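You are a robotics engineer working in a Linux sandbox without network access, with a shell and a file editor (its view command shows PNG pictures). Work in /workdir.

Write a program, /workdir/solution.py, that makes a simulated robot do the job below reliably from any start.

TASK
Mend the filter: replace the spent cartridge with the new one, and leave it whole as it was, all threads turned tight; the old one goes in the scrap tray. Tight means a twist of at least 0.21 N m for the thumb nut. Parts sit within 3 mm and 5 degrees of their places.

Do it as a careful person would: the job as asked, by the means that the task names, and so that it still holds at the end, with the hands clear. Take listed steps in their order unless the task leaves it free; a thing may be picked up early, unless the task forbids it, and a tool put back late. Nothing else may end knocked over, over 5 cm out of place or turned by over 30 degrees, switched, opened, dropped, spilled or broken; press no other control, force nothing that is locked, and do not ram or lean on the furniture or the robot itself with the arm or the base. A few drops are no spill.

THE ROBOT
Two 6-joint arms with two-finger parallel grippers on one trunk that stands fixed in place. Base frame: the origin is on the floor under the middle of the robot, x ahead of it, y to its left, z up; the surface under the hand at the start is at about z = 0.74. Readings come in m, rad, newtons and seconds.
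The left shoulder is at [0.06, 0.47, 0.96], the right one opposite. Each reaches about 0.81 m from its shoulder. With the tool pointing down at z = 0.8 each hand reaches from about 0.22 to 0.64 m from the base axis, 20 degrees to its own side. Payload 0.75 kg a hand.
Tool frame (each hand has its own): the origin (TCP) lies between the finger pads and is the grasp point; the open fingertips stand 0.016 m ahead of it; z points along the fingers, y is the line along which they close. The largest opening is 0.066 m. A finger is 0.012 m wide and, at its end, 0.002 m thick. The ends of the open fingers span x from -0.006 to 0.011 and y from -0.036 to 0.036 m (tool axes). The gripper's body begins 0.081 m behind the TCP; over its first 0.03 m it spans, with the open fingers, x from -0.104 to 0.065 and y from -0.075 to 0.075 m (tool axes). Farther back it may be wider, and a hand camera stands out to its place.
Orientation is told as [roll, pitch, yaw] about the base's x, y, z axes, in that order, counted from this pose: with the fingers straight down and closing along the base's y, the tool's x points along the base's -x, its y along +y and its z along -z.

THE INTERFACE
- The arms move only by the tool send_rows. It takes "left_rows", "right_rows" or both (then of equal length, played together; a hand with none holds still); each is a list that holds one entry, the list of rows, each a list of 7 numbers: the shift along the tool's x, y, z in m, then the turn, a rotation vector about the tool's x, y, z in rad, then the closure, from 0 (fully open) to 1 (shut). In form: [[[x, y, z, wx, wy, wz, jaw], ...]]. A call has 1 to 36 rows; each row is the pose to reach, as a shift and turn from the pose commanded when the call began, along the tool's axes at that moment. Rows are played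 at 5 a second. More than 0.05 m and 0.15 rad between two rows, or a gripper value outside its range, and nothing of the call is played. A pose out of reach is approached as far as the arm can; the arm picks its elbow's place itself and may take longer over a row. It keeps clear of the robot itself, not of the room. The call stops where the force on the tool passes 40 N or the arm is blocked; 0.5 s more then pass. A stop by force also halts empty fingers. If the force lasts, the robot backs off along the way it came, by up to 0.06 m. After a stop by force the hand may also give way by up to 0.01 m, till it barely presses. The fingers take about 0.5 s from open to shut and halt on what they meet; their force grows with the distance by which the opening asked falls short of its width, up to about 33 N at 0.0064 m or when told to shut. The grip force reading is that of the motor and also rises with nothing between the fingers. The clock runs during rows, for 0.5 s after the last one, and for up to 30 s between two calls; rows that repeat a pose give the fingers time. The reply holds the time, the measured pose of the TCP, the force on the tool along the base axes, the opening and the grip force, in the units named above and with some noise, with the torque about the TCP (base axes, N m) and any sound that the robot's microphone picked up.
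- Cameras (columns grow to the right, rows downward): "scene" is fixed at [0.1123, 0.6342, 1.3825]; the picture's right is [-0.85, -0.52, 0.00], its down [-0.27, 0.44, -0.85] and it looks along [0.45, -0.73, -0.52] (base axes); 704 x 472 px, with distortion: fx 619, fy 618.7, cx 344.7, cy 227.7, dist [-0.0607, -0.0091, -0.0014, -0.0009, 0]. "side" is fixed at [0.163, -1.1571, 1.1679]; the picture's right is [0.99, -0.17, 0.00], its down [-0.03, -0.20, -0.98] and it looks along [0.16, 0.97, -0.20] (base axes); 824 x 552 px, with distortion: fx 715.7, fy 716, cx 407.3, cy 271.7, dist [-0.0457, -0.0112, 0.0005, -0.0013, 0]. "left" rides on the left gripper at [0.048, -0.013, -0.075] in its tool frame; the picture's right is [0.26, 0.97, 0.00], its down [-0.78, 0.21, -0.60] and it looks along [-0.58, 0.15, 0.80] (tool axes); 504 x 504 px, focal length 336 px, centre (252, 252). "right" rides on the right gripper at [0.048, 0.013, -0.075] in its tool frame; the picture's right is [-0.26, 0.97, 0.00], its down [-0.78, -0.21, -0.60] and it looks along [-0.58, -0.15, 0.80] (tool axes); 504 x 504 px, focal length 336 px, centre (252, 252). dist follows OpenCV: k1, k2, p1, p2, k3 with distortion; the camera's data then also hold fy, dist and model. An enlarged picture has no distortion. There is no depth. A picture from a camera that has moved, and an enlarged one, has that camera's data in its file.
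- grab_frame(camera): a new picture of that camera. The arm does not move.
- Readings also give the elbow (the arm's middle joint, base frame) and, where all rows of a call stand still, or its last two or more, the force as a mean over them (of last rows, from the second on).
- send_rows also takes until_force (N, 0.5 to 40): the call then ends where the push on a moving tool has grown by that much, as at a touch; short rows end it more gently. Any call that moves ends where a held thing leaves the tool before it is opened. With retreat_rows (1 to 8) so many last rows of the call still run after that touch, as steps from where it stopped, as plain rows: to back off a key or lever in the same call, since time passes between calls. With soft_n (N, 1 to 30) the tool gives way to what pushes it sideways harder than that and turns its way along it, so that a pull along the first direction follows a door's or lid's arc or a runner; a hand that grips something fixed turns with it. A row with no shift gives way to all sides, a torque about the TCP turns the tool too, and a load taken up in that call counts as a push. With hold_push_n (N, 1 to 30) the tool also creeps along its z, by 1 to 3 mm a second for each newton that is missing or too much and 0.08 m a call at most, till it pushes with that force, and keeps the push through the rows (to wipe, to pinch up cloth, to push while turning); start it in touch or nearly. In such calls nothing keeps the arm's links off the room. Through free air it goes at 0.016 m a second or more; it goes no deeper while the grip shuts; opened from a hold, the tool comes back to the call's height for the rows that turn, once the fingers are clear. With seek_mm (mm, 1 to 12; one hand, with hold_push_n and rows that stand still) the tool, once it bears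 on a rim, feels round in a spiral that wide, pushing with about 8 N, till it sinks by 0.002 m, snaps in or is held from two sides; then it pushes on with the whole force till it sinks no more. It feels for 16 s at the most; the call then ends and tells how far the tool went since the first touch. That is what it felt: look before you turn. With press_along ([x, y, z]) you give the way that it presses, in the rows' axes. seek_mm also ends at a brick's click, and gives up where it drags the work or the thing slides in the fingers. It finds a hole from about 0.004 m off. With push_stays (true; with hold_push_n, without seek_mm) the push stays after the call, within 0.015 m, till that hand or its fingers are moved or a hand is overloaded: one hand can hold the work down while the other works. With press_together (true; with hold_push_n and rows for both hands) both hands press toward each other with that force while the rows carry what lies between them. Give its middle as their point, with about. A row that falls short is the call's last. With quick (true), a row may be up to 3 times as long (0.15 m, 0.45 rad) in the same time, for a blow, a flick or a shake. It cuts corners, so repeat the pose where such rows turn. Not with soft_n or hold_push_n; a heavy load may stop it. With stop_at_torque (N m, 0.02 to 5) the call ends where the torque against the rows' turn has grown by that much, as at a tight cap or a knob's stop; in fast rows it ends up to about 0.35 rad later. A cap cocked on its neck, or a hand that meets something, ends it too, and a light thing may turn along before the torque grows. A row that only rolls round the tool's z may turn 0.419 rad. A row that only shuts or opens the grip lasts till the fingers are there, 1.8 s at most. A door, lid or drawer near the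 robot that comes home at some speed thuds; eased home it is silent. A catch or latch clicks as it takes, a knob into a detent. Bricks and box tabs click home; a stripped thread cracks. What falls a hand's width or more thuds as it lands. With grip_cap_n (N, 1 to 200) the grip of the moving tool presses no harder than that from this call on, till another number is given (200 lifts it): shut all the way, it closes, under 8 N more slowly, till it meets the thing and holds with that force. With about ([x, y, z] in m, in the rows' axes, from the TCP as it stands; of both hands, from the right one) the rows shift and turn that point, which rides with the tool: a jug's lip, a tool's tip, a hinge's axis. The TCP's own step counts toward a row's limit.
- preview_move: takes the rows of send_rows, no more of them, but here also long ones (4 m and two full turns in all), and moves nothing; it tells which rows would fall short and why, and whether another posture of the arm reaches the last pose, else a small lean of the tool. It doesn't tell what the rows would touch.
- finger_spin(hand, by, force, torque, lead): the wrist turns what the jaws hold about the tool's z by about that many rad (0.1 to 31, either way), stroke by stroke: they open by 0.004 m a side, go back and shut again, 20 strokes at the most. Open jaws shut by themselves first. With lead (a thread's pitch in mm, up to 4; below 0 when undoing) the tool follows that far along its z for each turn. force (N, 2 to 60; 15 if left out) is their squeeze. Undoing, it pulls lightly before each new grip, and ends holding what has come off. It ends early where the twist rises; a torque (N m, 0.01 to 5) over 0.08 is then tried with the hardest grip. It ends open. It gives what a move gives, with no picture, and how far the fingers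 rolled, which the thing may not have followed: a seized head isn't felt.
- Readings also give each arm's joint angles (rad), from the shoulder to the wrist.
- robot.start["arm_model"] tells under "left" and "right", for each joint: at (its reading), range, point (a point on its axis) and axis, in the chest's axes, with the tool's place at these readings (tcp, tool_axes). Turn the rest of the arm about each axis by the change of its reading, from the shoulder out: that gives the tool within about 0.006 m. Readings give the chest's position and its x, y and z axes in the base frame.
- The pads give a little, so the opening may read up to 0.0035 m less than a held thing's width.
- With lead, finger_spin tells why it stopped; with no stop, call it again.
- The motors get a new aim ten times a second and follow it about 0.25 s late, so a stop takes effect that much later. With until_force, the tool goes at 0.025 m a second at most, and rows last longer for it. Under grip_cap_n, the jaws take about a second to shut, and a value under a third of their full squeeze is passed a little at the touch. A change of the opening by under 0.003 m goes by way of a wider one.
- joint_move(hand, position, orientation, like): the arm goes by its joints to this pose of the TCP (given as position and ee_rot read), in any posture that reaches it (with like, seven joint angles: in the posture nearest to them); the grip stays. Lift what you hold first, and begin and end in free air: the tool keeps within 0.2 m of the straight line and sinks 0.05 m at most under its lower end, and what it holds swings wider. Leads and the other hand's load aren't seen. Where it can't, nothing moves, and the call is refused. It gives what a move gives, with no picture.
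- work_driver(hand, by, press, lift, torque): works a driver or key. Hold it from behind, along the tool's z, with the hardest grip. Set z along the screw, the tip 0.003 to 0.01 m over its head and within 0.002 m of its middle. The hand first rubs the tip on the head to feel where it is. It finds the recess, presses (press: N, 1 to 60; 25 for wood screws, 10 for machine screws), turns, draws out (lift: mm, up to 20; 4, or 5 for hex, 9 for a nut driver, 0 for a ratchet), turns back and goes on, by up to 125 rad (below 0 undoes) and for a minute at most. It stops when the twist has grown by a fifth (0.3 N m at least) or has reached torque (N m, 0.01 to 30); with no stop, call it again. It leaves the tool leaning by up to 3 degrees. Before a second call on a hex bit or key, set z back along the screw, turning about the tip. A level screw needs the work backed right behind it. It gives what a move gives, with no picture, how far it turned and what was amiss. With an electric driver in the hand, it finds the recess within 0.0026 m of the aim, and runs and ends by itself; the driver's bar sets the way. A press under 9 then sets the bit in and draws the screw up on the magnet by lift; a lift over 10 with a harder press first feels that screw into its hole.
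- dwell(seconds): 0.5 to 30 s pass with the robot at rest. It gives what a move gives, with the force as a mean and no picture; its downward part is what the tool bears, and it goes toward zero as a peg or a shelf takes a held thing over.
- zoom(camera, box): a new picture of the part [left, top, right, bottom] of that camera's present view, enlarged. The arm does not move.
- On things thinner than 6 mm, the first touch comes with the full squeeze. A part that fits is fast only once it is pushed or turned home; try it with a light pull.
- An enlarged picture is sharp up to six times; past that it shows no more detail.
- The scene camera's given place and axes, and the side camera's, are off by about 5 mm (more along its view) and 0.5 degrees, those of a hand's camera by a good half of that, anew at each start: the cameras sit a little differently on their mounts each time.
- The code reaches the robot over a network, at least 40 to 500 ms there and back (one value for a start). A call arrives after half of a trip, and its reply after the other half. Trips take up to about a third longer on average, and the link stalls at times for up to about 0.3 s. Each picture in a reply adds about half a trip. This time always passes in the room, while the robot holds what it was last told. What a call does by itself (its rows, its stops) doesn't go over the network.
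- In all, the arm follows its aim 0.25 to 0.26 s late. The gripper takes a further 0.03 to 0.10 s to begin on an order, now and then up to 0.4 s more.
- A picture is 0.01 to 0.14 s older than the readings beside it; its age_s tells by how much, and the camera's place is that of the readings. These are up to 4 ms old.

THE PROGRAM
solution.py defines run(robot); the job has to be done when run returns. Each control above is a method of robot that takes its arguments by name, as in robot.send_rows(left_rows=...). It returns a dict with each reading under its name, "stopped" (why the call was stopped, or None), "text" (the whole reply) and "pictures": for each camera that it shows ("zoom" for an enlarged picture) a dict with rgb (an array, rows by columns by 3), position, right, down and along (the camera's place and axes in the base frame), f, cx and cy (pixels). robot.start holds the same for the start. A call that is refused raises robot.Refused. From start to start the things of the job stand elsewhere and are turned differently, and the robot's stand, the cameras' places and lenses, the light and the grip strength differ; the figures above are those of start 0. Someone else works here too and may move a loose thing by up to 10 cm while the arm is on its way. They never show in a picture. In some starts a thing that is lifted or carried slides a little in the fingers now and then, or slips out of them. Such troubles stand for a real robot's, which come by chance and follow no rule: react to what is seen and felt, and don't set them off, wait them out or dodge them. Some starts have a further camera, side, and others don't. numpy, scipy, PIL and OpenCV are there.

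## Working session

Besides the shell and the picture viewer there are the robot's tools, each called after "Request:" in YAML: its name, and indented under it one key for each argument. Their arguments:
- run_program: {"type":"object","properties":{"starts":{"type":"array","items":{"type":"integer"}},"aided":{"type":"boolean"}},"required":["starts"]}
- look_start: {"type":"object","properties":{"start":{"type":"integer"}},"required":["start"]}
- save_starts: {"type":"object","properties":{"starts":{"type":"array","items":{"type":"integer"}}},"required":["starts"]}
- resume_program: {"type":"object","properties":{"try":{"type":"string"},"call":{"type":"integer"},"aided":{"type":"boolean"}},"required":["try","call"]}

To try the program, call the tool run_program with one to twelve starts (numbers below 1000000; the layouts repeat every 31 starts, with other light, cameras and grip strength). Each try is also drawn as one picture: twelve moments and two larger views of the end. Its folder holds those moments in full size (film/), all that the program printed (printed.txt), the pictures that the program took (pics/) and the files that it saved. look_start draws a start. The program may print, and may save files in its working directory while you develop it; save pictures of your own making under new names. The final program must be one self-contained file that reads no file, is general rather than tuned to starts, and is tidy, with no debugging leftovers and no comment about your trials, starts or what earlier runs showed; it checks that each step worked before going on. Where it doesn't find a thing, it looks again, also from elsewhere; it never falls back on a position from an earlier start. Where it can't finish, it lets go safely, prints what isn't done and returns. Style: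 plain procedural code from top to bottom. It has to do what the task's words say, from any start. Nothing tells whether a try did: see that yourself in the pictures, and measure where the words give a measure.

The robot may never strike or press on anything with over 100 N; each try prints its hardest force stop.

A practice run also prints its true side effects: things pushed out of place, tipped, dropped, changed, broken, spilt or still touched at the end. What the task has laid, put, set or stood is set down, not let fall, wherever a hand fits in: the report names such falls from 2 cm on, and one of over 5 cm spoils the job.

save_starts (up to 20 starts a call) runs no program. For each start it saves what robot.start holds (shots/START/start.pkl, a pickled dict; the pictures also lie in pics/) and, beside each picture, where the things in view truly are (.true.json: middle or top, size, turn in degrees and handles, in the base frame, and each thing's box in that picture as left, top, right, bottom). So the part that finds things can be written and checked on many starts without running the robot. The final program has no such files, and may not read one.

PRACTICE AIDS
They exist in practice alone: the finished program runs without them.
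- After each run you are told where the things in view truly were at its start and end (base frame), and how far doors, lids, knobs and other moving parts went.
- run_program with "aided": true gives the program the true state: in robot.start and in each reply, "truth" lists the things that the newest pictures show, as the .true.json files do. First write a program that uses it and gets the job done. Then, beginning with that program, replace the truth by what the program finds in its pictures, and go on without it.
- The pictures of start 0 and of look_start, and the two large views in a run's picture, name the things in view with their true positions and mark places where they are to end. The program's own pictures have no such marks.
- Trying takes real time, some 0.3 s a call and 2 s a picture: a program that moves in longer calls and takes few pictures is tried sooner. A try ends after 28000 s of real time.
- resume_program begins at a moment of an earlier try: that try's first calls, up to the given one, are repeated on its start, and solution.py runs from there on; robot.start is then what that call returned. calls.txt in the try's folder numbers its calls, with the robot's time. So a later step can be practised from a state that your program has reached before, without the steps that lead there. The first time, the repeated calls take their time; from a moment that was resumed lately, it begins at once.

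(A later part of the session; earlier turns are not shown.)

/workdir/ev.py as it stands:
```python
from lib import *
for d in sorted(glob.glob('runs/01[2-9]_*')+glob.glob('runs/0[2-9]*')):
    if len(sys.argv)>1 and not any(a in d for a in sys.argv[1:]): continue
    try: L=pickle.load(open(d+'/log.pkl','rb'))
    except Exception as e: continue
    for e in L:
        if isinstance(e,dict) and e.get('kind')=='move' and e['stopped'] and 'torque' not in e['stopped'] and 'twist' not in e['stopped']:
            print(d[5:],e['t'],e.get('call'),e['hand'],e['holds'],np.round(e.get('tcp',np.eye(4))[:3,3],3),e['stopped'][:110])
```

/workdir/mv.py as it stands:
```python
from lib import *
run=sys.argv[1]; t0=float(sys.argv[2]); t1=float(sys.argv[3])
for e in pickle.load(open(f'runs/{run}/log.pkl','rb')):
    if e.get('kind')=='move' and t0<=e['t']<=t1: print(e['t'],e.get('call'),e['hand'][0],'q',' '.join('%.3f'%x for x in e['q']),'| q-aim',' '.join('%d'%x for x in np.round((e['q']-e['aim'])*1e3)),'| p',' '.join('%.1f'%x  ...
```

Request:
run_program:
  starts: [1,19,16,4,6,11,15,21,22,24,27,29]
  aided: true

```text
start 1: the program ran to its end; ended at 308 s after 174 calls; force stops 0; side effects: none; picture: runs/018_start1/film.png
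truly, at the start (base frame, m): new cartridge middle [0.356, 0.128, 0.787], turned -97.0 degrees; filter bell middle [0.433, -0.03, 0.822], turned -90.0 degrees; thumb nut middle [0.433, -0.03, 0.884], turned -90.0 degrees; spent cartridge middle [0.433, -0.03, 0.817], turned -90.0 degrees; scrap top [0.423, -0.245, 0.744], turned -90.0 degrees; scrap tray middle [0.423, -0.245, 0.754], turned -90.0 degrees; plunger knob middle [0.353, 0.325, 0.752], turned -90.0 degrees; locking collar middle [0.448, 0.325, 0.751], turned -90.0 degrees; spout middle [0.552, 0.337, 0.787], turned -90.0 degrees; plunger knob middle [0.353, 0.42, 0.752], turned -90.0 degrees; locking collar middle [0.448, 0.42, 0.751], turned -90.0 degrees; spout middle [0.552, 0.393, 0.787], turned -90.0 degrees
truly, at the end (base frame, m): new cartridge middle [0.356, 0.128, 0.787], turned -97.0 degrees; filter bell middle [0.433, -0.03, 0.822], turned -90.0 degrees; thumb nut middle [0.43, -0.033, 0.896], turned -112.0 degrees; spent cartridge middle [0.433, -0.03, 0.817], turned -90.0 degrees; scrap top [0.423, -0.245, 0.744], turned -90.0 degrees; plunger knob middle [0.353, 0.325, 0.752], turned -90.0 degrees; plunger knob middle [0.353, 0.42, 0.752], turned -90.0 degrees; locking collar middle [0.448, 0.325, 0.751], turned -90.0 degrees; scrap tray middle [0.423, -0.245, 0.754], turned -90.0 degrees; locking collar middle [0.448, 0.42, 0.751], turned -90.0 degrees; spout middle [0.552, 0.337, 0.787], turned -90.0 degrees; spout middle [0.552, 0.393, 0.787], turned -90.0 degrees; spout holder middle [0.578, 0.365, 0.752], turned -90.0 degrees; cane sugar box middle [0.348, -0.612, 0.755], turned 3.0 degrees; shipping label middle [0.531, -0.592, 0.815], turned -90.0 degrees; label feeder middle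 [0.564, -0.592, 0.777], turned -90.0 degrees
Trying again: stopped in row 7 (right hand): the held thing left the tool; the commanded pose is now the measured one
Trying again: a pose was out of reach
Trying again: a pose was out of reach
Trying again: a pose was out of reach
Trying again: a pose was out of reach
Trying again: a pose was out of reach
Stopped: it kept going wrong. Not done: take the thumb nut off, take the bell off, put the spent cartridge in

start 19: the program ran to its end; ended at 446 s after 245 calls; force stops 0; side effects: none; picture: runs/018_start19/film.png
truly, at the start (base frame, m): new cartridge middle [0.332, 0.075, 0.787], turned 86.0 degrees; filter bell middle [0.383, -0.08, 0.822], turned -90.0 degrees; thumb nut middle [0.383, -0.08, 0.884], turned -90.0 degrees; spent cartridge middle [0.383, -0.08, 0.817], turned -90.0 degrees; scrap top [0.373, -0.295, 0.744], turned -90.0 degrees; scrap tray middle [0.373, -0.295, 0.754], turned -90.0 degrees; leaflet middle [0.617, -0.075, 0.873], turned -91.0 degrees; plunger knob middle [0.303, 0.275, 0.752], turned -90.0 degrees; locking collar middle [0.398, 0.275, 0.751], turned -90.0 degrees; spout middle [0.502, 0.287, 0.787], turned -90.0 degrees; shipping label middle [0.481, -0.642, 0.815], turned -90.0 degrees; plunger knob middle [0.303, 0.37, 0.752], turned -90.0 degrees
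truly, at the end (base frame, m): new cartridge middle [0.383, -0.08, 0.817], turned 73.0 degrees; filter bell middle [0.383, -0.08, 0.822], turned -90.0 degrees; thumb nut middle [0.383, -0.08, 0.884], turned 137.0 degrees; spent cartridge middle [0.376, -0.297, 0.791], turned -112.0 degrees; scrap top [0.373, -0.295, 0.744], turned -90.0 degrees; plunger knob middle [0.303, 0.275, 0.752], turned -90.0 degrees; plunger knob middle [0.303, 0.37, 0.752], turned -90.0 degrees; scrap tray middle [0.373, -0.295, 0.754], turned -90.0 degrees; locking collar middle [0.398, 0.275, 0.751], turned -90.0 degrees; locking collar middle [0.398, 0.37, 0.751], turned -90.0 degrees; spout middle [0.502, 0.343, 0.787], turned -90.0 degrees; spout middle [0.502, 0.287, 0.787], turned -90.0 degrees; spout holder middle [0.528, 0.315, 0.752], turned -90.0 degrees; shipping label middle [0.481, -0.642, 0.815], turned -90.0 degrees; cane sugar box middle [0.298, -0.662, 0.755], turned 3.0 degrees; leaflet middle [0.617, -0.075, 0.873], turned -91.0 degrees
The thumb nut was tightened with 0.36 N m.

start 16: the program ran to its end; ended at 546 s after 265 calls; force stops 0; side effects: none; picture: runs/018_start16/film.png
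truly, at the start (base frame, m): new cartridge middle [0.472, 0.258, 0.787], turned 108.0 degrees; filter bell middle [0.483, 0.07, 0.822], turned -90.0 degrees; thumb nut middle [0.483, 0.07, 0.884], turned -90.0 degrees; spent cartridge middle [0.483, 0.07, 0.817], turned -90.0 degrees; scrap top [0.473, -0.145, 0.744], turned -90.0 degrees; scrap tray middle [0.473, -0.145, 0.754], turned -90.0 degrees; plunger knob middle [0.403, 0.425, 0.752], turned -90.0 degrees
truly, at the end (base frame, m): new cartridge middle [0.483, 0.07, 0.817], turned 90.0 degrees; filter bell middle [0.483, 0.069, 0.822], turned -90.0 degrees; thumb nut middle [0.483, 0.07, 0.884], turned 136.0 degrees; spent cartridge middle [0.487, -0.161, 0.791], turned -106.0 degrees; scrap top [0.473, -0.145, 0.744], turned -90.0 degrees; plunger knob middle [0.403, 0.425, 0.752], turned -90.0 degrees; cane sugar box middle [0.398, -0.512, 0.755], turned 3.0 degrees; locking collar middle [0.498, 0.425, 0.751], turned -90.0 degrees; shipping label middle [0.581, -0.492, 0.815], turned -90.0 degrees; plunger knob middle [0.403, 0.52, 0.752], turned -90.0 degrees; scrap tray middle [0.473, -0.145, 0.754], turned -90.0 degrees; drip coffee box middle [0.398, -0.607, 0.761], turned -2.0 degrees; locking collar middle [0.498, 0.52, 0.751], turned -90.0 degrees; spout middle [0.602, 0.437, 0.787], turned -90.0 degrees; label feeder middle [0.614, -0.492, 0.777], turned -90.0 degrees; spout middle [0.602, 0.493, 0.787], turned -90.0 degrees
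The thumb nut was tightened with 0.37 N m.

start 4: the program ran to its end; ended at 492 s after 279 calls; force stops 0; side effects: none; picture: runs/018_start4/film.png
truly, at the start (base frame, m): new cartridge middle [0.478, 0.342, 0.787], turned 87.0 degrees; filter bell middle [0.483, 0.07, 0.822], turned -90.0 degrees; thumb nut middle [0.483, 0.07, 0.884], turned -90.0 degrees; spent cartridge middle [0.483, 0.07, 0.817], turned -90.0 degrees; scrap top [0.473, -0.145, 0.744], turned -90.0 degrees; scrap tray middle [0.473, -0.145, 0.754], turned -90.0 degrees; plunger knob middle [0.403, 0.425, 0.752], turned -90.0 degrees; locking collar middle [0.498, 0.425, 0.751], turned -90.0 degrees; plunger knob middle [0.403, 0.52, 0.752], turned -90.0 degrees; spout middle [0.602, 0.437, 0.787], turned -90.0 degrees
truly, at the end (base frame, m): new cartridge middle [0.483, 0.07, 0.817], turned 60.0 degrees; filter bell middle [0.483, 0.069, 0.822], turned -88.0 degrees; thumb nut middle [0.483, 0.07, 0.884], turned 132.0 degrees; spent cartridge middle [0.482, -0.151, 0.791], turned -105.0 degrees; scrap top [0.473, -0.145, 0.744], turned -90.0 degrees; plunger knob middle [0.403, 0.425, 0.752], turned -90.0 degrees; cane sugar box middle [0.398, -0.512, 0.755], turned 3.0 degrees; locking collar middle [0.498, 0.425, 0.751], turned -90.0 degrees; plunger knob middle [0.403, 0.52, 0.752], turned -90.0 degrees; scrap tray middle [0.473, -0.145, 0.754], turned -90.0 degrees; shipping label middle [0.581, -0.492, 0.815], turned -90.0 degrees; locking collar middle [0.498, 0.52, 0.751], turned -90.0 degrees; spout middle [0.602, 0.437, 0.787], turned -90.0 degrees; drip coffee box middle [0.398, -0.607, 0.761], turned -2.0 degrees; spout middle [0.602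, 0.493, 0.787], turned -90.0 degrees; label feeder middle [0.614, -0.492, 0.777], turned -90.0 degrees
Trying again: stopped in row 9 (left hand): the held thing left the tool; the commanded pose is now the measured one
The thumb nut was tightened with 0.38 N m.

start 6: the program ran to its end; ended at 521 s after 270 calls; force stops 0; side effects: none; picture: runs/018_start6/film.png
truly, at the start (base frame, m): new cartridge middle [0.298, 0.009, 0.787], turned -4.0 degrees; filter bell middle [0.433, 0.02, 0.822], turned -90.0 degrees; thumb nut middle [0.433, 0.02, 0.884], turned -90.0 degrees; spent cartridge middle [0.433, 0.02, 0.817], turned -90.0 degrees; scrap top [0.423, -0.195, 0.744], turned -90.0 degrees; scrap tray middle [0.423, -0.195, 0.754], turned -90.0 degrees; plunger knob middle [0.353, 0.375, 0.752], turned -90.0 degrees; leaflet middle [0.632, 0.109, 0.873], turned -90.0 degrees
truly, at the end (base frame, m): new cartridge middle [0.433, 0.019, 0.817], turned 8.0 degrees; filter bell middle [0.434, 0.02, 0.822], turned -93.0 degrees; thumb nut middle [0.433, 0.02, 0.884], turned 129.0 degrees; spent cartridge middle [0.426, -0.198, 0.791], turned -106.0 degrees; scrap top [0.423, -0.195, 0.744], turned -90.0 degrees; plunger knob middle [0.353, 0.375, 0.752], turned -90.0 degrees; locking collar middle [0.448, 0.375, 0.751], turned -90.0 degrees; plunger knob middle [0.353, 0.47, 0.752], turned -90.0 degrees; scrap tray middle [0.423, -0.195, 0.754], turned -90.0 degrees; spout middle [0.552, 0.387, 0.787], turned -90.0 degrees; locking collar middle [0.448, 0.47, 0.751], turned -90.0 degrees; spout middle [0.552, 0.443, 0.787], turned -90.0 degrees; cane sugar box middle [0.348, -0.562, 0.755], turned 3.0 degrees; shipping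 label middle [0.531, -0.542, 0.815], turned -90.0 degrees; spout holder middle [0.578, 0.415, 0.752], turned -90.0 degrees; label feeder middle [0.564, -0.542, 0.777], turned -90.0 degrees
The thumb nut was tightened with 0.38 N m.

start 11: the program ran to its end; ended at 523 s after 295 calls; force stops 0; side effects: none; picture: runs/018_start11/film.png
truly, at the start (base frame, m): new cartridge middle [0.55, 0.225, 0.787], turned 12.0 degrees; filter bell middle [0.433, 0.02, 0.822], turned -90.0 degrees; thumb nut middle [0.433, 0.02, 0.884], turned -90.0 degrees; spent cartridge middle [0.433, 0.02, 0.817], turned -90.0 degrees; scrap top [0.423, -0.195, 0.744], turned -90.0 degrees; plunger knob middle [0.353, 0.375, 0.752], turned -90.0 degrees; scrap tray middle [0.423, -0.195, 0.754], turned -90.0 degrees; locking collar middle [0.448, 0.375, 0.751], turned -90.0 degrees; spout middle [0.552, 0.387, 0.787], turned -90.0 degrees; plunger knob middle [0.353, 0.47, 0.752], turned -90.0 degrees; leaflet middle [0.63, -0.051, 0.873], turned -80.0 degrees; locking collar middle [0.448, 0.47, 0.751], turned -90.0 degrees
truly, at the end (base frame, m): new cartridge middle [0.433, 0.02, 0.817], turned -13.0 degrees; filter bell middle [0.434, 0.02, 0.822], turned -90.0 degrees; thumb nut middle [0.433, 0.02, 0.884], turned 126.0 degrees; spent cartridge middle [0.429, -0.201, 0.791], turned -107.0 degrees; scrap top [0.423, -0.195, 0.744], turned -90.0 degrees; plunger knob middle [0.353, 0.375, 0.752], turned -90.0 degrees; locking collar middle [0.448, 0.375, 0.751], turned -90.0 degrees; plunger knob middle [0.353, 0.47, 0.752], turned -90.0 degrees; scrap tray middle [0.423, -0.195, 0.754], turned -90.0 degrees; locking collar middle [0.448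, 0.47, 0.751], turned -90.0 degrees; spout middle [0.552, 0.387, 0.787], turned -90.0 degrees; spout middle [0.552, 0.443, 0.787], turned -90.0 degrees; cane sugar box middle [0.348, -0.562, 0.755], turned 3.0 degrees; shipping label middle [0.531, -0.542, 0.815], turned -90.0 degrees; spout holder middle [0.578, 0.415, 0.752], turned -90.0 degrees; label feeder middle [0.564, -0.542, 0.777], turned -90.0 degrees
Trying again: the thumb nut does not stand where it was put
The thumb nut was tightened with 0.38 N m.

start 15: the program ran to its end; ended at 548 s after 289 calls; force stops 0; side effects: none; picture: runs/018_start15/film.png
truly, at the start (base frame, m): new cartridge middle [0.316, -0.026, 0.787], turned 99.0 degrees; filter bell middle [0.433, 0.02, 0.822], turned -90.0 degrees; thumb nut middle [0.433, 0.02, 0.884], turned -90.0 degrees; spent cartridge middle [0.433, 0.02, 0.817], turned -90.0 degrees; scrap top [0.423, -0.195, 0.744], turned -90.0 degrees; scrap tray middle [0.423, -0.195, 0.754], turned -90.0 degrees; leaflet middle [0.65, -0.043, 0.873], turned -88.0 degrees; plunger knob middle [0.353, 0.375, 0.752], turned -90.0 degrees
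truly, at the end (base frame, m): new cartridge middle [0.433, 0.019, 0.817], turned 109.0 degrees; filter bell middle [0.433, 0.019, 0.822], turned -90.0 degrees; thumb nut middle [0.433, 0.02, 0.884], turned -44.0 degrees; spent cartridge middle [0.437, -0.202, 0.791], turned -108.0 degrees; scrap top [0.423, -0.195, 0.744], turned -90.0 degrees; plunger knob middle [0.353, 0.375, 0.752], turned -90.0 degrees; plunger knob middle [0.353, 0.47, 0.752], turned -90.0 degrees; locking collar middle [0.448, 0.375, 0.751], turned -90.0 degrees; scrap tray middle [0.423, -0.195, 0.754], turned -90.0 degrees; locking collar middle [0.448, 0.47, 0.751], turned -90.0 degrees; spout middle [0.552, 0.387, 0.787], turned -90.0 degrees; spout middle [0.552, 0.443, 0.787], turned -90.0 degrees; cane sugar box middle [0.348, -0.562, 0.755], turned 3.0 degrees; shipping label middle [0.531, -0.542, 0.815], turned -90.0 degrees; spout holder middle [0.578, 0.415, 0.752], turned -90.0 degrees; label feeder middle [0.564, -0.542, 0.777], turned -90.0 degrees
The thumb nut was tightened with 0.36 N m.

start 21: the program ran to its end; ended at 325 s after 184 calls; force stops 0; side effects: none; picture: runs/018_start21/film.png
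truly, at the start (base frame, m): new cartridge middle [0.336, 0.043, 0.787], turned -139.0 degrees; filter bell middle [0.433, 0.12, 0.822], turned -90.0 degrees; thumb nut middle [0.433, 0.12, 0.884], turned -90.0 degrees; spent cartridge middle [0.433, 0.12, 0.817], turned -90.0 degrees; scrap top [0.423, -0.095, 0.744], turned -90.0 degrees; scrap tray middle [0.423, -0.095, 0.754], turned -90.0 degrees; leaflet middle [0.687, 0.034, 0.873], turned -90.0 degrees; plunger knob middle [0.353, 0.475, 0.752], turned -90.0 degrees
truly, at the end (base frame, m): new cartridge middle [0.292, -0.034, 0.763], turned 120.0 degrees; filter bell middle [0.324, 0.178, 0.792], turned -94.0 degrees; thumb nut middle [0.43, 0.274, 0.75], turned 174.0 degrees; spent cartridge middle [0.435, -0.095, 0.791], turned -108.0 degrees; scrap top [0.423, -0.095, 0.744], turned -90.0 degrees; cane sugar box middle [0.348, -0.462, 0.755], turned 3.0 degrees; plunger knob middle [0.353, 0.475, 0.752], turned -90.0 degrees; shipping label middle [0.531, -0.442, 0.815], turned -90.0 degrees; locking collar middle [0.448, 0.475, 0.751], turned -90.0 degrees; drip coffee box middle [0.348, -0.557, 0.761], turned -2.0 degrees; plunger knob middle [0.353, 0.57, 0.752], turned -90.0 degrees; label feeder middle [0.564, -0.442, 0.777], turned -90.0 degrees; spout middle [0.552, 0.487, 0.787], turned -90.0 degrees; scrap tray middle [0.423, -0.095, 0.754], turned -90.0 degrees; cocoa tin middle [0.468, -0.567, 0.76], turned -90.0 degrees; locking collar middle [0.448, 0.57, 0.751], turned -90.0 degrees
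truly, parts that move: brown carton left bottom flap turns from 90 (shut) to 0 (open) degrees: 0 at the start, 0 to 0 on the way, 0 at the end; brown carton left wall turns from 90 (shut) to 0 (open) degrees: 2 at the start, 2 to 2 on the way, 2 at the end
SOUND thud 259.0
Trying again: stopped in row 15 (left hand): the held thing left the tool; the commanded pose is now the measured one
Stopped: the new cartridge was not found. Not done: fit the new cartridge, put the bell on, screw the thumb nu

start 22: the program ran to its end; ended at 524 s after 285 calls; force stops 0; side effects: none; picture: runs/018_start22/film.png
truly, at the start (base frame, m): new cartridge middle [0.378, 0.058, 0.787], turned 73.0 degrees; filter bell middle [0.483, 0.07, 0.822], turned -90.0 degrees; thumb nut middle [0.483, 0.07, 0.884], turned -90.0 degrees; spent cartridge middle [0.483, 0.07, 0.817], turned -90.0 degrees; scrap top [0.473, -0.145, 0.744], turned -90.0 degrees; scrap tray middle [0.473, -0.145, 0.754], turned -90.0 degrees; plunger knob middle [0.403, 0.425, 0.752], turned -90.0 degrees
truly, at the end (base frame, m): new cartridge middle [0.483, 0.07, 0.817], turned 81.0 degrees; filter bell middle [0.483, 0.071, 0.822], turned -85.0 degrees; thumb nut middle [0.483, 0.07, 0.884], turned 133.0 degrees; spent cartridge middle [0.479, -0.144, 0.791], turned -104.0 degrees; scrap top [0.473, -0.145, 0.744], turned -90.0 degrees; plunger knob middle [0.403, 0.425, 0.752], turned -90.0 degrees; plunger knob middle [0.403, 0.52, 0.752], turned -90.0 degrees; locking collar middle [0.498, 0.425, 0.751], turned -90.0 degrees; cane sugar box middle [0.398, -0.512, 0.755], turned 3.0 degrees; scrap tray middle [0.473, -0.145, 0.754], turned -90.0 degrees; locking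 collar middle [0.498, 0.52, 0.751], turned -90.0 degrees; shipping label middle [0.581, -0.492, 0.815], turned -90.0 degrees; spout middle [0.602, 0.437, 0.787], turned -90.0 degrees; drip coffee box middle [0.398, -0.607, 0.761], turned -2.0 degrees; spout middle [0.602, 0.493, 0.787], turned -90.0 degrees; label feeder middle [0.614, -0.492, 0.777], turned -90.0 degrees
The thumb nut was tightened with 0.38 N m.

start 24: the program ran to its end; ended at 496 s after 270 calls; force stops 0; side effects: none; picture: runs/018_start24/film.png
truly, at the start (base frame, m): new cartridge middle [0.338, 0.181, 0.787], turned -112.0 degrees; filter bell middle [0.383, -0.08, 0.822], turned -90.0 degrees; thumb nut middle [0.383, -0.08, 0.884], turned -90.0 degrees; spent cartridge middle [0.383, -0.08, 0.817], turned -90.0 degrees; scrap top [0.373, -0.295, 0.744], turned -90.0 degrees; scrap tray middle [0.373, -0.295, 0.754], turned -90.0 degrees; plunger knob middle [0.303, 0.275, 0.752], turned -90.0 degrees; locking collar middle [0.398, 0.275, 0.751], turned -90.0 degrees; spout middle [0.502, 0.287, 0.787], turned -90.0 degrees; plunger knob middle [0.303, 0.37, 0.752], turned -90.0 degrees
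truly, at the end (base frame, m): new cartridge middle [0.383, -0.08, 0.817], turned -124.0 degrees; filter bell middle [0.383, -0.08, 0.822], turned -95.0 degrees; thumb nut middle [0.383, -0.08, 0.884], turned 132.0 degrees; spent cartridge middle [0.375, -0.292, 0.791], turned -112.0 degrees; scrap top [0.373, -0.295, 0.744], turned -90.0 degrees; plunger knob middle [0.303, 0.37, 0.752], turned -90.0 degrees; plunger knob middle [0.303, 0.275, 0.752], turned -90.0 degrees; locking collar middle [0.398, 0.37, 0.751], turned -90.0 degrees; scrap tray middle [0.373, -0.295, 0.754], turned -90.0 degrees; locking collar middle [0.398, 0.275, 0.751], turned -90.0 degrees; spout middle [0.502, 0.343, 0.787], turned -90.0 degrees; spout middle [0.502, 0.287, 0.787], turned -90.0 degrees; spout holder middle [0.528, 0.315, 0.752], turned -90.0 degrees; shipping label middle [0.481, -0.642, 0.815], turned -90.0 degrees; cane sugar box middle [0.298, -0.662, 0.755], turned 3.0 degrees
Trying again: the filter bell is not where it was
The thumb nut was tightened with 0.37 N m.

start 27: the program ran to its end; ended at 714 s after 365 calls; force stops 0; side effects: none; picture: runs/018_start27/film.png
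truly, at the start (base frame, m): new cartridge middle [0.286, 0.105, 0.787], turned -8.0 degrees; filter bell middle [0.433, 0.02, 0.822], turned -90.0 degrees; thumb nut middle [0.433, 0.02, 0.884], turned -90.0 degrees; spent cartridge middle [0.433, 0.02, 0.817], turned -90.0 degrees; scrap top [0.423, -0.195, 0.744], turned -90.0 degrees; scrap tray middle [0.423, -0.195, 0.754], turned -90.0 degrees; plunger knob middle [0.353, 0.375, 0.752], turned -90.0 degrees; leaflet middle [0.661, 0.043, 0.873], turned -90.0 degrees; locking collar middle [0.448, 0.375, 0.751], turned -90.0 degrees; spout middle [0.552, 0.387, 0.787], turned -90.0 degrees
truly, at the end (base frame, m): new cartridge middle [0.433, 0.019, 0.817], turned 0.0 degrees; filter bell middle [0.433, 0.02, 0.822], turned -62.0 degrees; thumb nut middle [0.433, 0.02, 0.884], turned 133.0 degrees; spent cartridge middle [0.44, -0.212, 0.791], turned -110.0 degrees; scrap top [0.423, -0.195, 0.744], turned -90.0 degrees; plunger knob middle [0.353, 0.375, 0.752], turned -90.0 degrees; locking collar middle [0.448, 0.375, 0.751], turned -90.0 degrees; plunger knob middle [0.353, 0.47, 0.752], turned -90.0 degrees; scrap tray middle [0.423, -0.195, 0.754], turned -90.0 degrees; locking collar middle [0.448, 0.47, 0.751], turned -90.0 degrees; spout middle [0.552, 0.387, 0.787], turned -90.0 degrees; spout middle [0.552, 0.443, 0.787], turned -90.0 degrees; cane sugar box middle [0.348, -0.562, 0.755], turned 3.0 degrees; shipping label middle [0.531, -0.542, 0.815], turned -90.0 degrees; spout holder middle [0.578, 0.415, 0.752], turned -90.0 degrees; label feeder middle [0.564, -0.542, 0.777], turned -90.0 degrees
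Trying again: stopped in row 9 (right hand): the held thing left the tool; the commanded pose is now the measured one
Trying again: the thumb nut is not where it was
The thumb nut was tightened with 0.36 N m.

start 29: the program ran to its end; ended at 569 s after 303 calls; force stops 0; side effects: none; picture: runs/018_start29/film.png
truly, at the start (base frame, m): new cartridge middle [0.521, 0.143, 0.787], turned -150.0 degrees; filter bell middle [0.433, -0.03, 0.822], turned -90.0 degrees; thumb nut middle [0.433, -0.03, 0.884], turned -90.0 degrees; spent cartridge middle [0.433, -0.03, 0.817], turned -90.0 degrees; scrap top [0.423, -0.245, 0.744], turned -90.0 degrees; plunger knob middle [0.353, 0.325, 0.752], turned -90.0 degrees; scrap tray middle [0.423, -0.245, 0.754], turned -90.0 degrees; locking collar middle [0.448, 0.325, 0.751], turned -90.0 degrees
truly, at the end (base frame, m): new cartridge middle [0.433, -0.03, 0.817], turned -168.0 degrees; filter bell middle [0.433, -0.029, 0.822], turned -88.0 degrees; thumb nut middle [0.433, -0.03, 0.884], turned 56.0 degrees; spent cartridge middle [0.425, -0.245, 0.791], turned -109.0 degrees; scrap top [0.423, -0.245, 0.744], turned -90.0 degrees; plunger knob middle [0.353, 0.325, 0.752], turned -90.0 degrees; plunger knob middle [0.353, 0.42, 0.752], turned -90.0 degrees; locking collar middle [0.448, 0.325, 0.751], turned -90.0 degrees; scrap tray middle [0.423, -0.245, 0.754], turned -90.0 degrees; locking collar middle [0.448, 0.42, 0.751], turned -90.0 degrees; spout middle [0.552, 0.337, 0.787], turned -90.0 degrees; spout middle [0.552, 0.393, 0.787], turned -90.0 degrees; spout holder middle [0.578, 0.365, 0.752], turned -90.0 degrees; cane sugar box middle [0.348, -0.612, 0.755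], turned 3.0 degrees; shipping label middle [0.531, -0.592, 0.815], turned -90.0 degrees
Trying again: stopped in row 6 (right hand): the held thing left the tool; the commanded pose is now the measured one
Trying again: the filter bell is not where it was
The thumb nut was tightened with 0.34 N m.
```

```bash
cd /workdir; export OPENBLAS_NUM_THREADS=1; python3 ev.py 018 | cut -c1-150; grep -h "  pull" runs/018_*/dbg.txt | cut -c1-80; for s in 15 29; do grep -A1 "tight q7\|  on " runs/018_start$s/dbg.txt | grep -v "^--" | paste - - | awk '{$1=$1};1' | sed 's/mine-true.*//; s/\[ *[-0-9. ]* *\] TRUE/TRUE/' | cut -c1-130 | awk 'NR<10 || NR%3==0'; done
```

```text
018_start1 142.4 78 right nut [ 0.434 -0.022  0.928] stopped in row 7 (right hand): the held thing left the tool; the commanded pose is now the measur
018_start1 198.8 116 right None [0.353 0.273 0.944] a pose was out of reach
018_start1 223.0 129 right None [0.352 0.273 0.945] a pose was out of reach
018_start1 246.9 142 right None [0.354 0.273 0.946] a pose was out of reach
018_start1 271.4 155 right None [0.352 0.273 0.949] a pose was out of reach
018_start1 295.4 168 right None [0.353 0.273 0.946] a pose was out of reach
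018_start21 259.0 141 left new [0.376 0.073 0.985] stopped in row 15 (left hand): the held thing left the tool; the commanded pose is now the measured
018_start27 247.8 126 right spent [0.423 0.009 0.933] stopped in row 9 (right hand): the held thing left the tool; the commanded pose is now the measu
018_start29 145.7 76 right None [ 0.418 -0.037  0.903] stopped in row 6 (right hand): the held thing left the tool; the commanded pose is now the meas
018_start4 283.5 169 left bell [0.409 0.225 0.941] stopped in row 9 (left hand): the held thing left the tool; the commanded pose is now the measured 
  pull [-0.1, -0.6, 3.3] [ 6.1   9.3   1.2  -0.06  0.05  0.  ]
  pull [0.3, 0.7, 12.6] [ 2.6   2.5   0.8  -0.09  0.06 -0.04]
  pull [-0.1, 0.4, 8.6] [ 1.5  -0.7   0.   -0.05  0.    0.04]
  pull [0.1, 0.4, 8.4] [-2.    3.   -0.1  -0.03 -0.05  0.04]
  pull [-0.4, 0.5, 7.6] [ 0.    0.7  -1.1  -0.02 -0.04 -0.03]
  pull [-0.2, -0.2, 8.8] [ 0.6   1.   -1.2   0.11 -0.03 -0.03]
  pull [0.3, -0.1, 9.0] [ 2.5  -1.8  -0.8  -0.01  0.04  0.  ]
  pull [-1.1, 0.2, 8.4] [ 2.5  -2.7  -0.7   0.09  0.    0.04]
  pull [-0.8, -1.2, 9.6] [-0.4  -0.6  -0.5   0.07 -0.11 -0.03]
  pull [0.3, -0.2, 12.2] [ 2.7  -4.2   0.8   0.1   0.08  0.05]
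  pull [-0.3, -0.4, 3.2] [ 5.7   7.9   0.   -0.07  0.1  -0.02]
  pull [-0.0, 0.1, -0.0] [ 2.    1.8  -4.1  -0.03 -0.02 -0.03]
  pull [-0.7, 0.1, 8.3] [ 1.    2.1  -1.5  -0.05 -0.03 -0.04]
  pull [-1.1, 0.5, 4.1] [ 0.   -1.9  -0.6  -0.04 -0.01 -0.01]
  pull [-0.5, 0.2, 9.2] [ 1.4  -2.2  -1.    0.07  0.05 -0.04]
on [-0.3, 2.9, 160.6] q7 -2.74 w 0.0283 twist 0.060 TRUE nut [0.0, 0.0, 152.0] yaw -4.0 tilt 0 
on [2.1, 1.3, 162.5] q7 -2.74 w 0.0288 twist 0.030 TRUE nut [0.0, 0.0, 151.0] yaw 42.0 tilt 0 
on [2.2, 1.4, 160.5] q7 -2.74 w 0.0288 twist 0.023 TRUE nut [0.0, 0.0, 150.0] yaw 87.0 tilt 0 
on [1.8, 1.8, 161.5] q7 -2.74 w 0.0286 twist 0.027 TRUE nut [0.0, 0.0, 149.0] yaw 132.0 tilt 0 
on [2.0, 1.6, 156.8] q7 -2.74 w 0.0287 twist 0.014 TRUE nut [0.0, 0.0, 148.0] yaw 177.0 tilt 0 
on [2.2, 1.5, 158.1] q7 -2.74 w 0.0286 twist 0.029 TRUE nut [0.0, 0.0, 147.0] yaw -138.0 tilt 0 
on [2.5, 1.4, 158.8] q7 -2.74 w 0.0285 twist 0.042 TRUE nut [0.0, 0.0, 145.0] yaw -93.0 tilt 0 
on [1.9, 2.4, 157.0] q7 -2.39 w 0.0286 twist -0.214 TRUE nut [0.0, 0.0, 144.0] yaw -28.0 tilt 0 
tight q7 0.014 w 0.0287 twist 0.105 TRUE nut [0.0, 0.0, 144.0] yaw -28.0 tilt 0 
tight q7 -0.106 w 0.0286 twist 0.248 TRUE nut [0.0, 0.0, 144.0] yaw -33.0 tilt 0 
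tight q7 -0.229 w 0.0286 twist 0.344 TRUE nut [0.0, 0.0, 144.0] yaw -40.0 tilt 0 
on [-1.2, -1.0, 162.1] q7 2.74 w 0.0290 twist 0.062 TRUE nut [0.0, 0.0, 151.0] yaw -80.0 tilt 0 
on [-1.2, -0.4, 160.2] q7 2.74 w 0.0288 twist 0.029 TRUE nut [0.0, 0.0, 150.0] yaw -36.0 tilt 0 
on [-1.3, -1.0, 159.1] q7 2.75 w 0.0286 twist 0.047 TRUE nut [0.0, 0.0, 149.0] yaw 9.0 tilt 0 
on [-1.1, -0.4, 160.3] q7 2.74 w 0.0288 twist 0.060 TRUE nut [0.0, 0.0, 148.0] yaw 53.0 tilt 0 
on [-1.2, -1.0, 157.1] q7 2.74 w 0.0289 twist 0.050 TRUE nut [0.0, 0.0, 147.0] yaw 98.0 tilt 0 
on [-1.0, -0.6, 158.4] q7 2.74 w 0.0287 twist 0.009 TRUE nut [0.0, 0.0, 146.0] yaw 143.0 tilt 0 
on [-1.1, -0.7, 157.5] q7 2.74 w 0.0288 twist 0.021 TRUE nut [0.0, 0.0, 145.0] yaw -172.0 tilt 0 
on [-1.0, -1.7, 158.7] q7 -0.69 w 0.0289 twist -0.139 TRUE nut [0.0, 0.0, 144.0] yaw 70.0 tilt 0 
tight q7 -0.689 w 0.0289 twist 0.133 TRUE nut [0.0, 0.0, 144.0] yaw 70.0 tilt 0 
tight q7 -0.562 w 0.0289 twist 0.259 TRUE nut [0.0, 0.0, 144.0] yaw 63.0 tilt 0 
tight q7 -0.442 w 0.0289 twist 0.390 TRUE nut [0.0, 0.0, 144.0] yaw 56.0 tilt 0 
```

```bash
cd /workdir; export OPENBLAS_NUM_THREADS=1; grep -v "candidate\|see new" runs/018_start1/dbg.txt | sed -n '/pull/,+22p' | cut -c1-260 | head -30; python3 mv.py 018_start1 112 175 | cut -c1-150
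```

```text
  pull [-0.1, -0.6, 3.3] [ 6.1   9.3   1.2  -0.06  0.05  0.  ]
      TRUE nut [0.0, -1.0, 155.0] yaw -41.0 tilt 0 mine-true [0.0, 1.0, -10.5] t 126.1
  undo [2.4, 1.2, 167.1] w 0.0303 32.8 [ 5.3   6.2   0.3   0.03 -0.08 -0.02]
      TRUE nut [0.0, 0.0, 154.0] yaw -108.0 tilt 1 mine-true [0.0, 0.0, -9.5] t 137.7
  pull [0.3, 0.7, 12.6] [ 2.6   2.5   0.8  -0.09  0.06 -0.04]
      TRUE nut [0.0, 0.0, 167.0] yaw -108.0 tilt 1 mine-true [0.0, 0.0, -22.5] t 139.7
STOP ['chest position: [-0.0001, 0.0001, 0.96]', 'chest axes: [[1.0, 0.0, 0.0], [0.0, 1.0, 0.0], [0.0, 0.0, 1.0]]', 'stopped in row 7 (right hand): the held thing left the tool; the commanded pose is now the measured one'] 142.4
Trying again: stopped in row 7 (right hand): the held thing left the tool; the commanded pose is now the measured one
   truth [('new cartridge', [0.356, 0.128, 0.787], 0), ('filter bell', [0.433, -0.03, 0.822], 0), ('thumb nut', [0.43, -0.033, 0.896], 28), ('spent cartridge', [0.433, -0.03, 0.817], 0), ('scrap tray', [0.423, -0.245, 0.754], 0)]
  hand right fix [-0.5, -0.7, 0.9, -0.1, 0.6, -0.2] match 0.57 400
  see nut [0.6, 0.9, 5.6, 3.1, -4.8] match 0.21 128
  see nut [1.4, 0.7, 0.7, -2.0, -0.3] match 0.21 128
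  see nut [-0.2, 1.4, 0.6, -2.4, 0.7] match 0.23 128
  see nut [-1.2, 3.5, 2.0, 4.1, -3.5] match 0.27 128
  see nut [4.4, -4.8, 0.7, 0.4, 1.2] match 0.16 128
  see nut [7.1, -0.0, 0.5, 1.5, 0.7] match 0.18 128
  see nut [-4.0, -8.8, -1.7, 1.2, 0.6] match 0.23 128
  see nut [6.2, -2.6, -0.1, -0.3, -2.4] match 0.25 83
  see nut [6.9, -2.1, 0.0, -0.2, -1.3] match 0.19 87
  see nut [-2.2, 3.9, -0.2, -0.6, -0.1] match 0.19 128
  see nut [0.0, 0.0, 0.0, 0.0, 0.0] match 0.00 32
  see nut [3.0, -6.1, 1.8, 1.7, 0.1] match 0.26 128
  see nut [0.7, -0.7, 0.8, -0.0, -1.2] match 0.27 128
114.4 66 r q 0.874 0.906 0.641 -0.002 1.562 -2.744 | q-aim -1 13 4 0 3 6 | p 432.0 -23.0 906.8 | F 3 3 8 w 0.0291 
115.8 67 r q 0.874 0.904 0.646 -0.003 1.560 -2.749 | q-aim -1 11 9 -1 1 0 | p 431.9 -23.5 906.7 | F -2 -3 1 w 0.0461 
119.1 68 r q 0.875 0.905 0.644 -0.002 1.560 2.740 | q-aim 0 11 7 0 1 -10 | p 431.7 -23.0 906.7 | F -5 -7 -0 w 0.0461 
120.6 69 r q 0.875 0.913 0.628 -0.002 1.571 2.749 | q-aim 0 20 -9 -1 12 -1 | p 431.9 -22.6 906.7 | F -6 -6 0 w 0.0290 
123.9 70 r q 0.875 0.903 0.644 -0.001 1.561 -2.742 | q-aim 0 10 7 0 2 7 | p 431.7 -22.9 907.5 | F -3 -4 1 w 0.0291 
126.1 71 r q 0.874 0.916 0.609 -0.002 1.593 -2.745 | q-aim 0 29 21 -1 -11 -3 | p 431.5 -23.6 910.8 | F 6 9 1 w 0.0291 
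127.7 72 r q 0.874 0.909 0.634 -0.002 1.569 -2.744 | q-aim -1 26 -3 0 8 -1 | p 432.0 -23.1 907.5 | F 4 4 5 w 0.0290 
129.0 73 r q 0.874 0.908 0.643 -0.001 1.558 -2.744 | q-aim -1 25 7 0 -3 -1 | p 432.3 -22.9 905.0 | F 5 6 2 w 0.0459 
132.5 74 r q 0.874 0.907 0.648 -0.000 1.561 2.747 | q-aim 0 25 11 1 0 -3 | p 431.2 -23.8 904.1 | F -2 -3 -1 w 0.0459 
134.3 75 r q 0.874 0.907 0.648 -0.000 1.561 2.749 | q-aim -1 25 11 0 0 -1 | p 431.3 -23.9 904.1 | F -1 -1 -0 w 0.0289 
137.7 76 r q 0.874 0.906 0.641 -0.003 1.553 -2.744 | q-aim -1 23 4 -2 -8 6 | p 433.7 -21.9 907.1 | F 5 6 0 w 0.0303 
139.7 77 r q 0.873 0.914 0.583 -0.002 1.600 -2.747 | q-aim 0 25 -2 2 4 -4 | p 434.0 -21.2 919.7 | F 3 2 1 w 0.0303 
142.4 78 r q 0.874 0.918 0.548 -0.005 1.634 -2.742 | q-aim 0 21 7 0 0 0 | p 433.7 -22.1 927.6 | F 4 4 1 w 0.0222 stopped in row 7 (right hand): the he
144.3 80 r q 0.874 0.918 0.550 -0.004 1.634 -2.742 | q-aim 0 20 9 1 0 0 | p 433.6 -22.2 927.5 | F 2 3 1 w 0.0656 
145.8 81 r q 0.873 0.915 0.510 -0.003 1.665 -2.742 | q-aim 0 26 -7 1 9 0 | p 433.8 -22.0 941.3 | F 2 1 1 w 0.0656 
150.7 83 r q 0.875 0.466 1.337 -0.002 1.173 0.059 | q-aim -1 31 0 0 2 0 | p 389.4 -74.0 935.9 | F 4 4 0 w 0.0656 
154.3 86 r q 1.005 -0.115 1.810 -0.002 1.569 0.068 | q-aim 3 5 7 -1 2 6 | p 220.9 -217.8 1031.8 | F 1 0 0 w 0.0656 
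156.6 88 r q 0.588 -0.105 1.811 -0.002 1.571 0.051 | q-aim -6 16 7 0 3 -4 | p 308.0 -302.2 1028.6 | F 0 0 -0 w 0.0656 
158.9 90 r q 0.187 -0.105 1.812 -0.005 1.568 0.045 | q-aim 1 13 11 -2 0 -2 | p 353.0 -410.6 1028.2 | F -1 -1 -1 w 0.0656 
161.7 92 r q 0.492 -0.106 1.816 -0.002 1.567 0.052 | q-aim 0 13 12 1 -1 0 | p 322.2 -326.6 1027.6 | F -1 0 -1 w 0.0656 
164.1 93 l q 1.019 -0.086 1.787 0.038 1.541 0.070 | q-aim 3 14 10 -1 1 -2 | p 220.9 218.0 1028.2 | F -0 -1 -0 w 0.0661 
166.4 95 l q 0.616 -0.089 1.792 0.040 1.539 0.069 | q-aim 1 19 7 1 0 -1 | p 307.4 300.1 1027.7 | F 2 -1 0 w 0.0661 
168.7 97 l q 0.213 -0.098 1.800 0.039 1.538 0.068 | q-aim 2 16 9 0 -1 1 | p 353.7 409.8 1028.1 | F -0 -0 -1 w 0.0661 
171.5 99 l q 0.513 -0.093 1.792 0.041 1.541 0.070 | q-aim -1 17 6 2 2 0 | p 323.3 326.1 1028.7 | F 1 -1 -0 w 0.0661 
173.8 100 r q -0.022 -0.101 1.807 -0.004 1.570 0.042 | q-aim -5 14 9 0 2 -2 | p 359.1 -471.2 1028.5 | F -0 -0 -1 w 0.0656 
```

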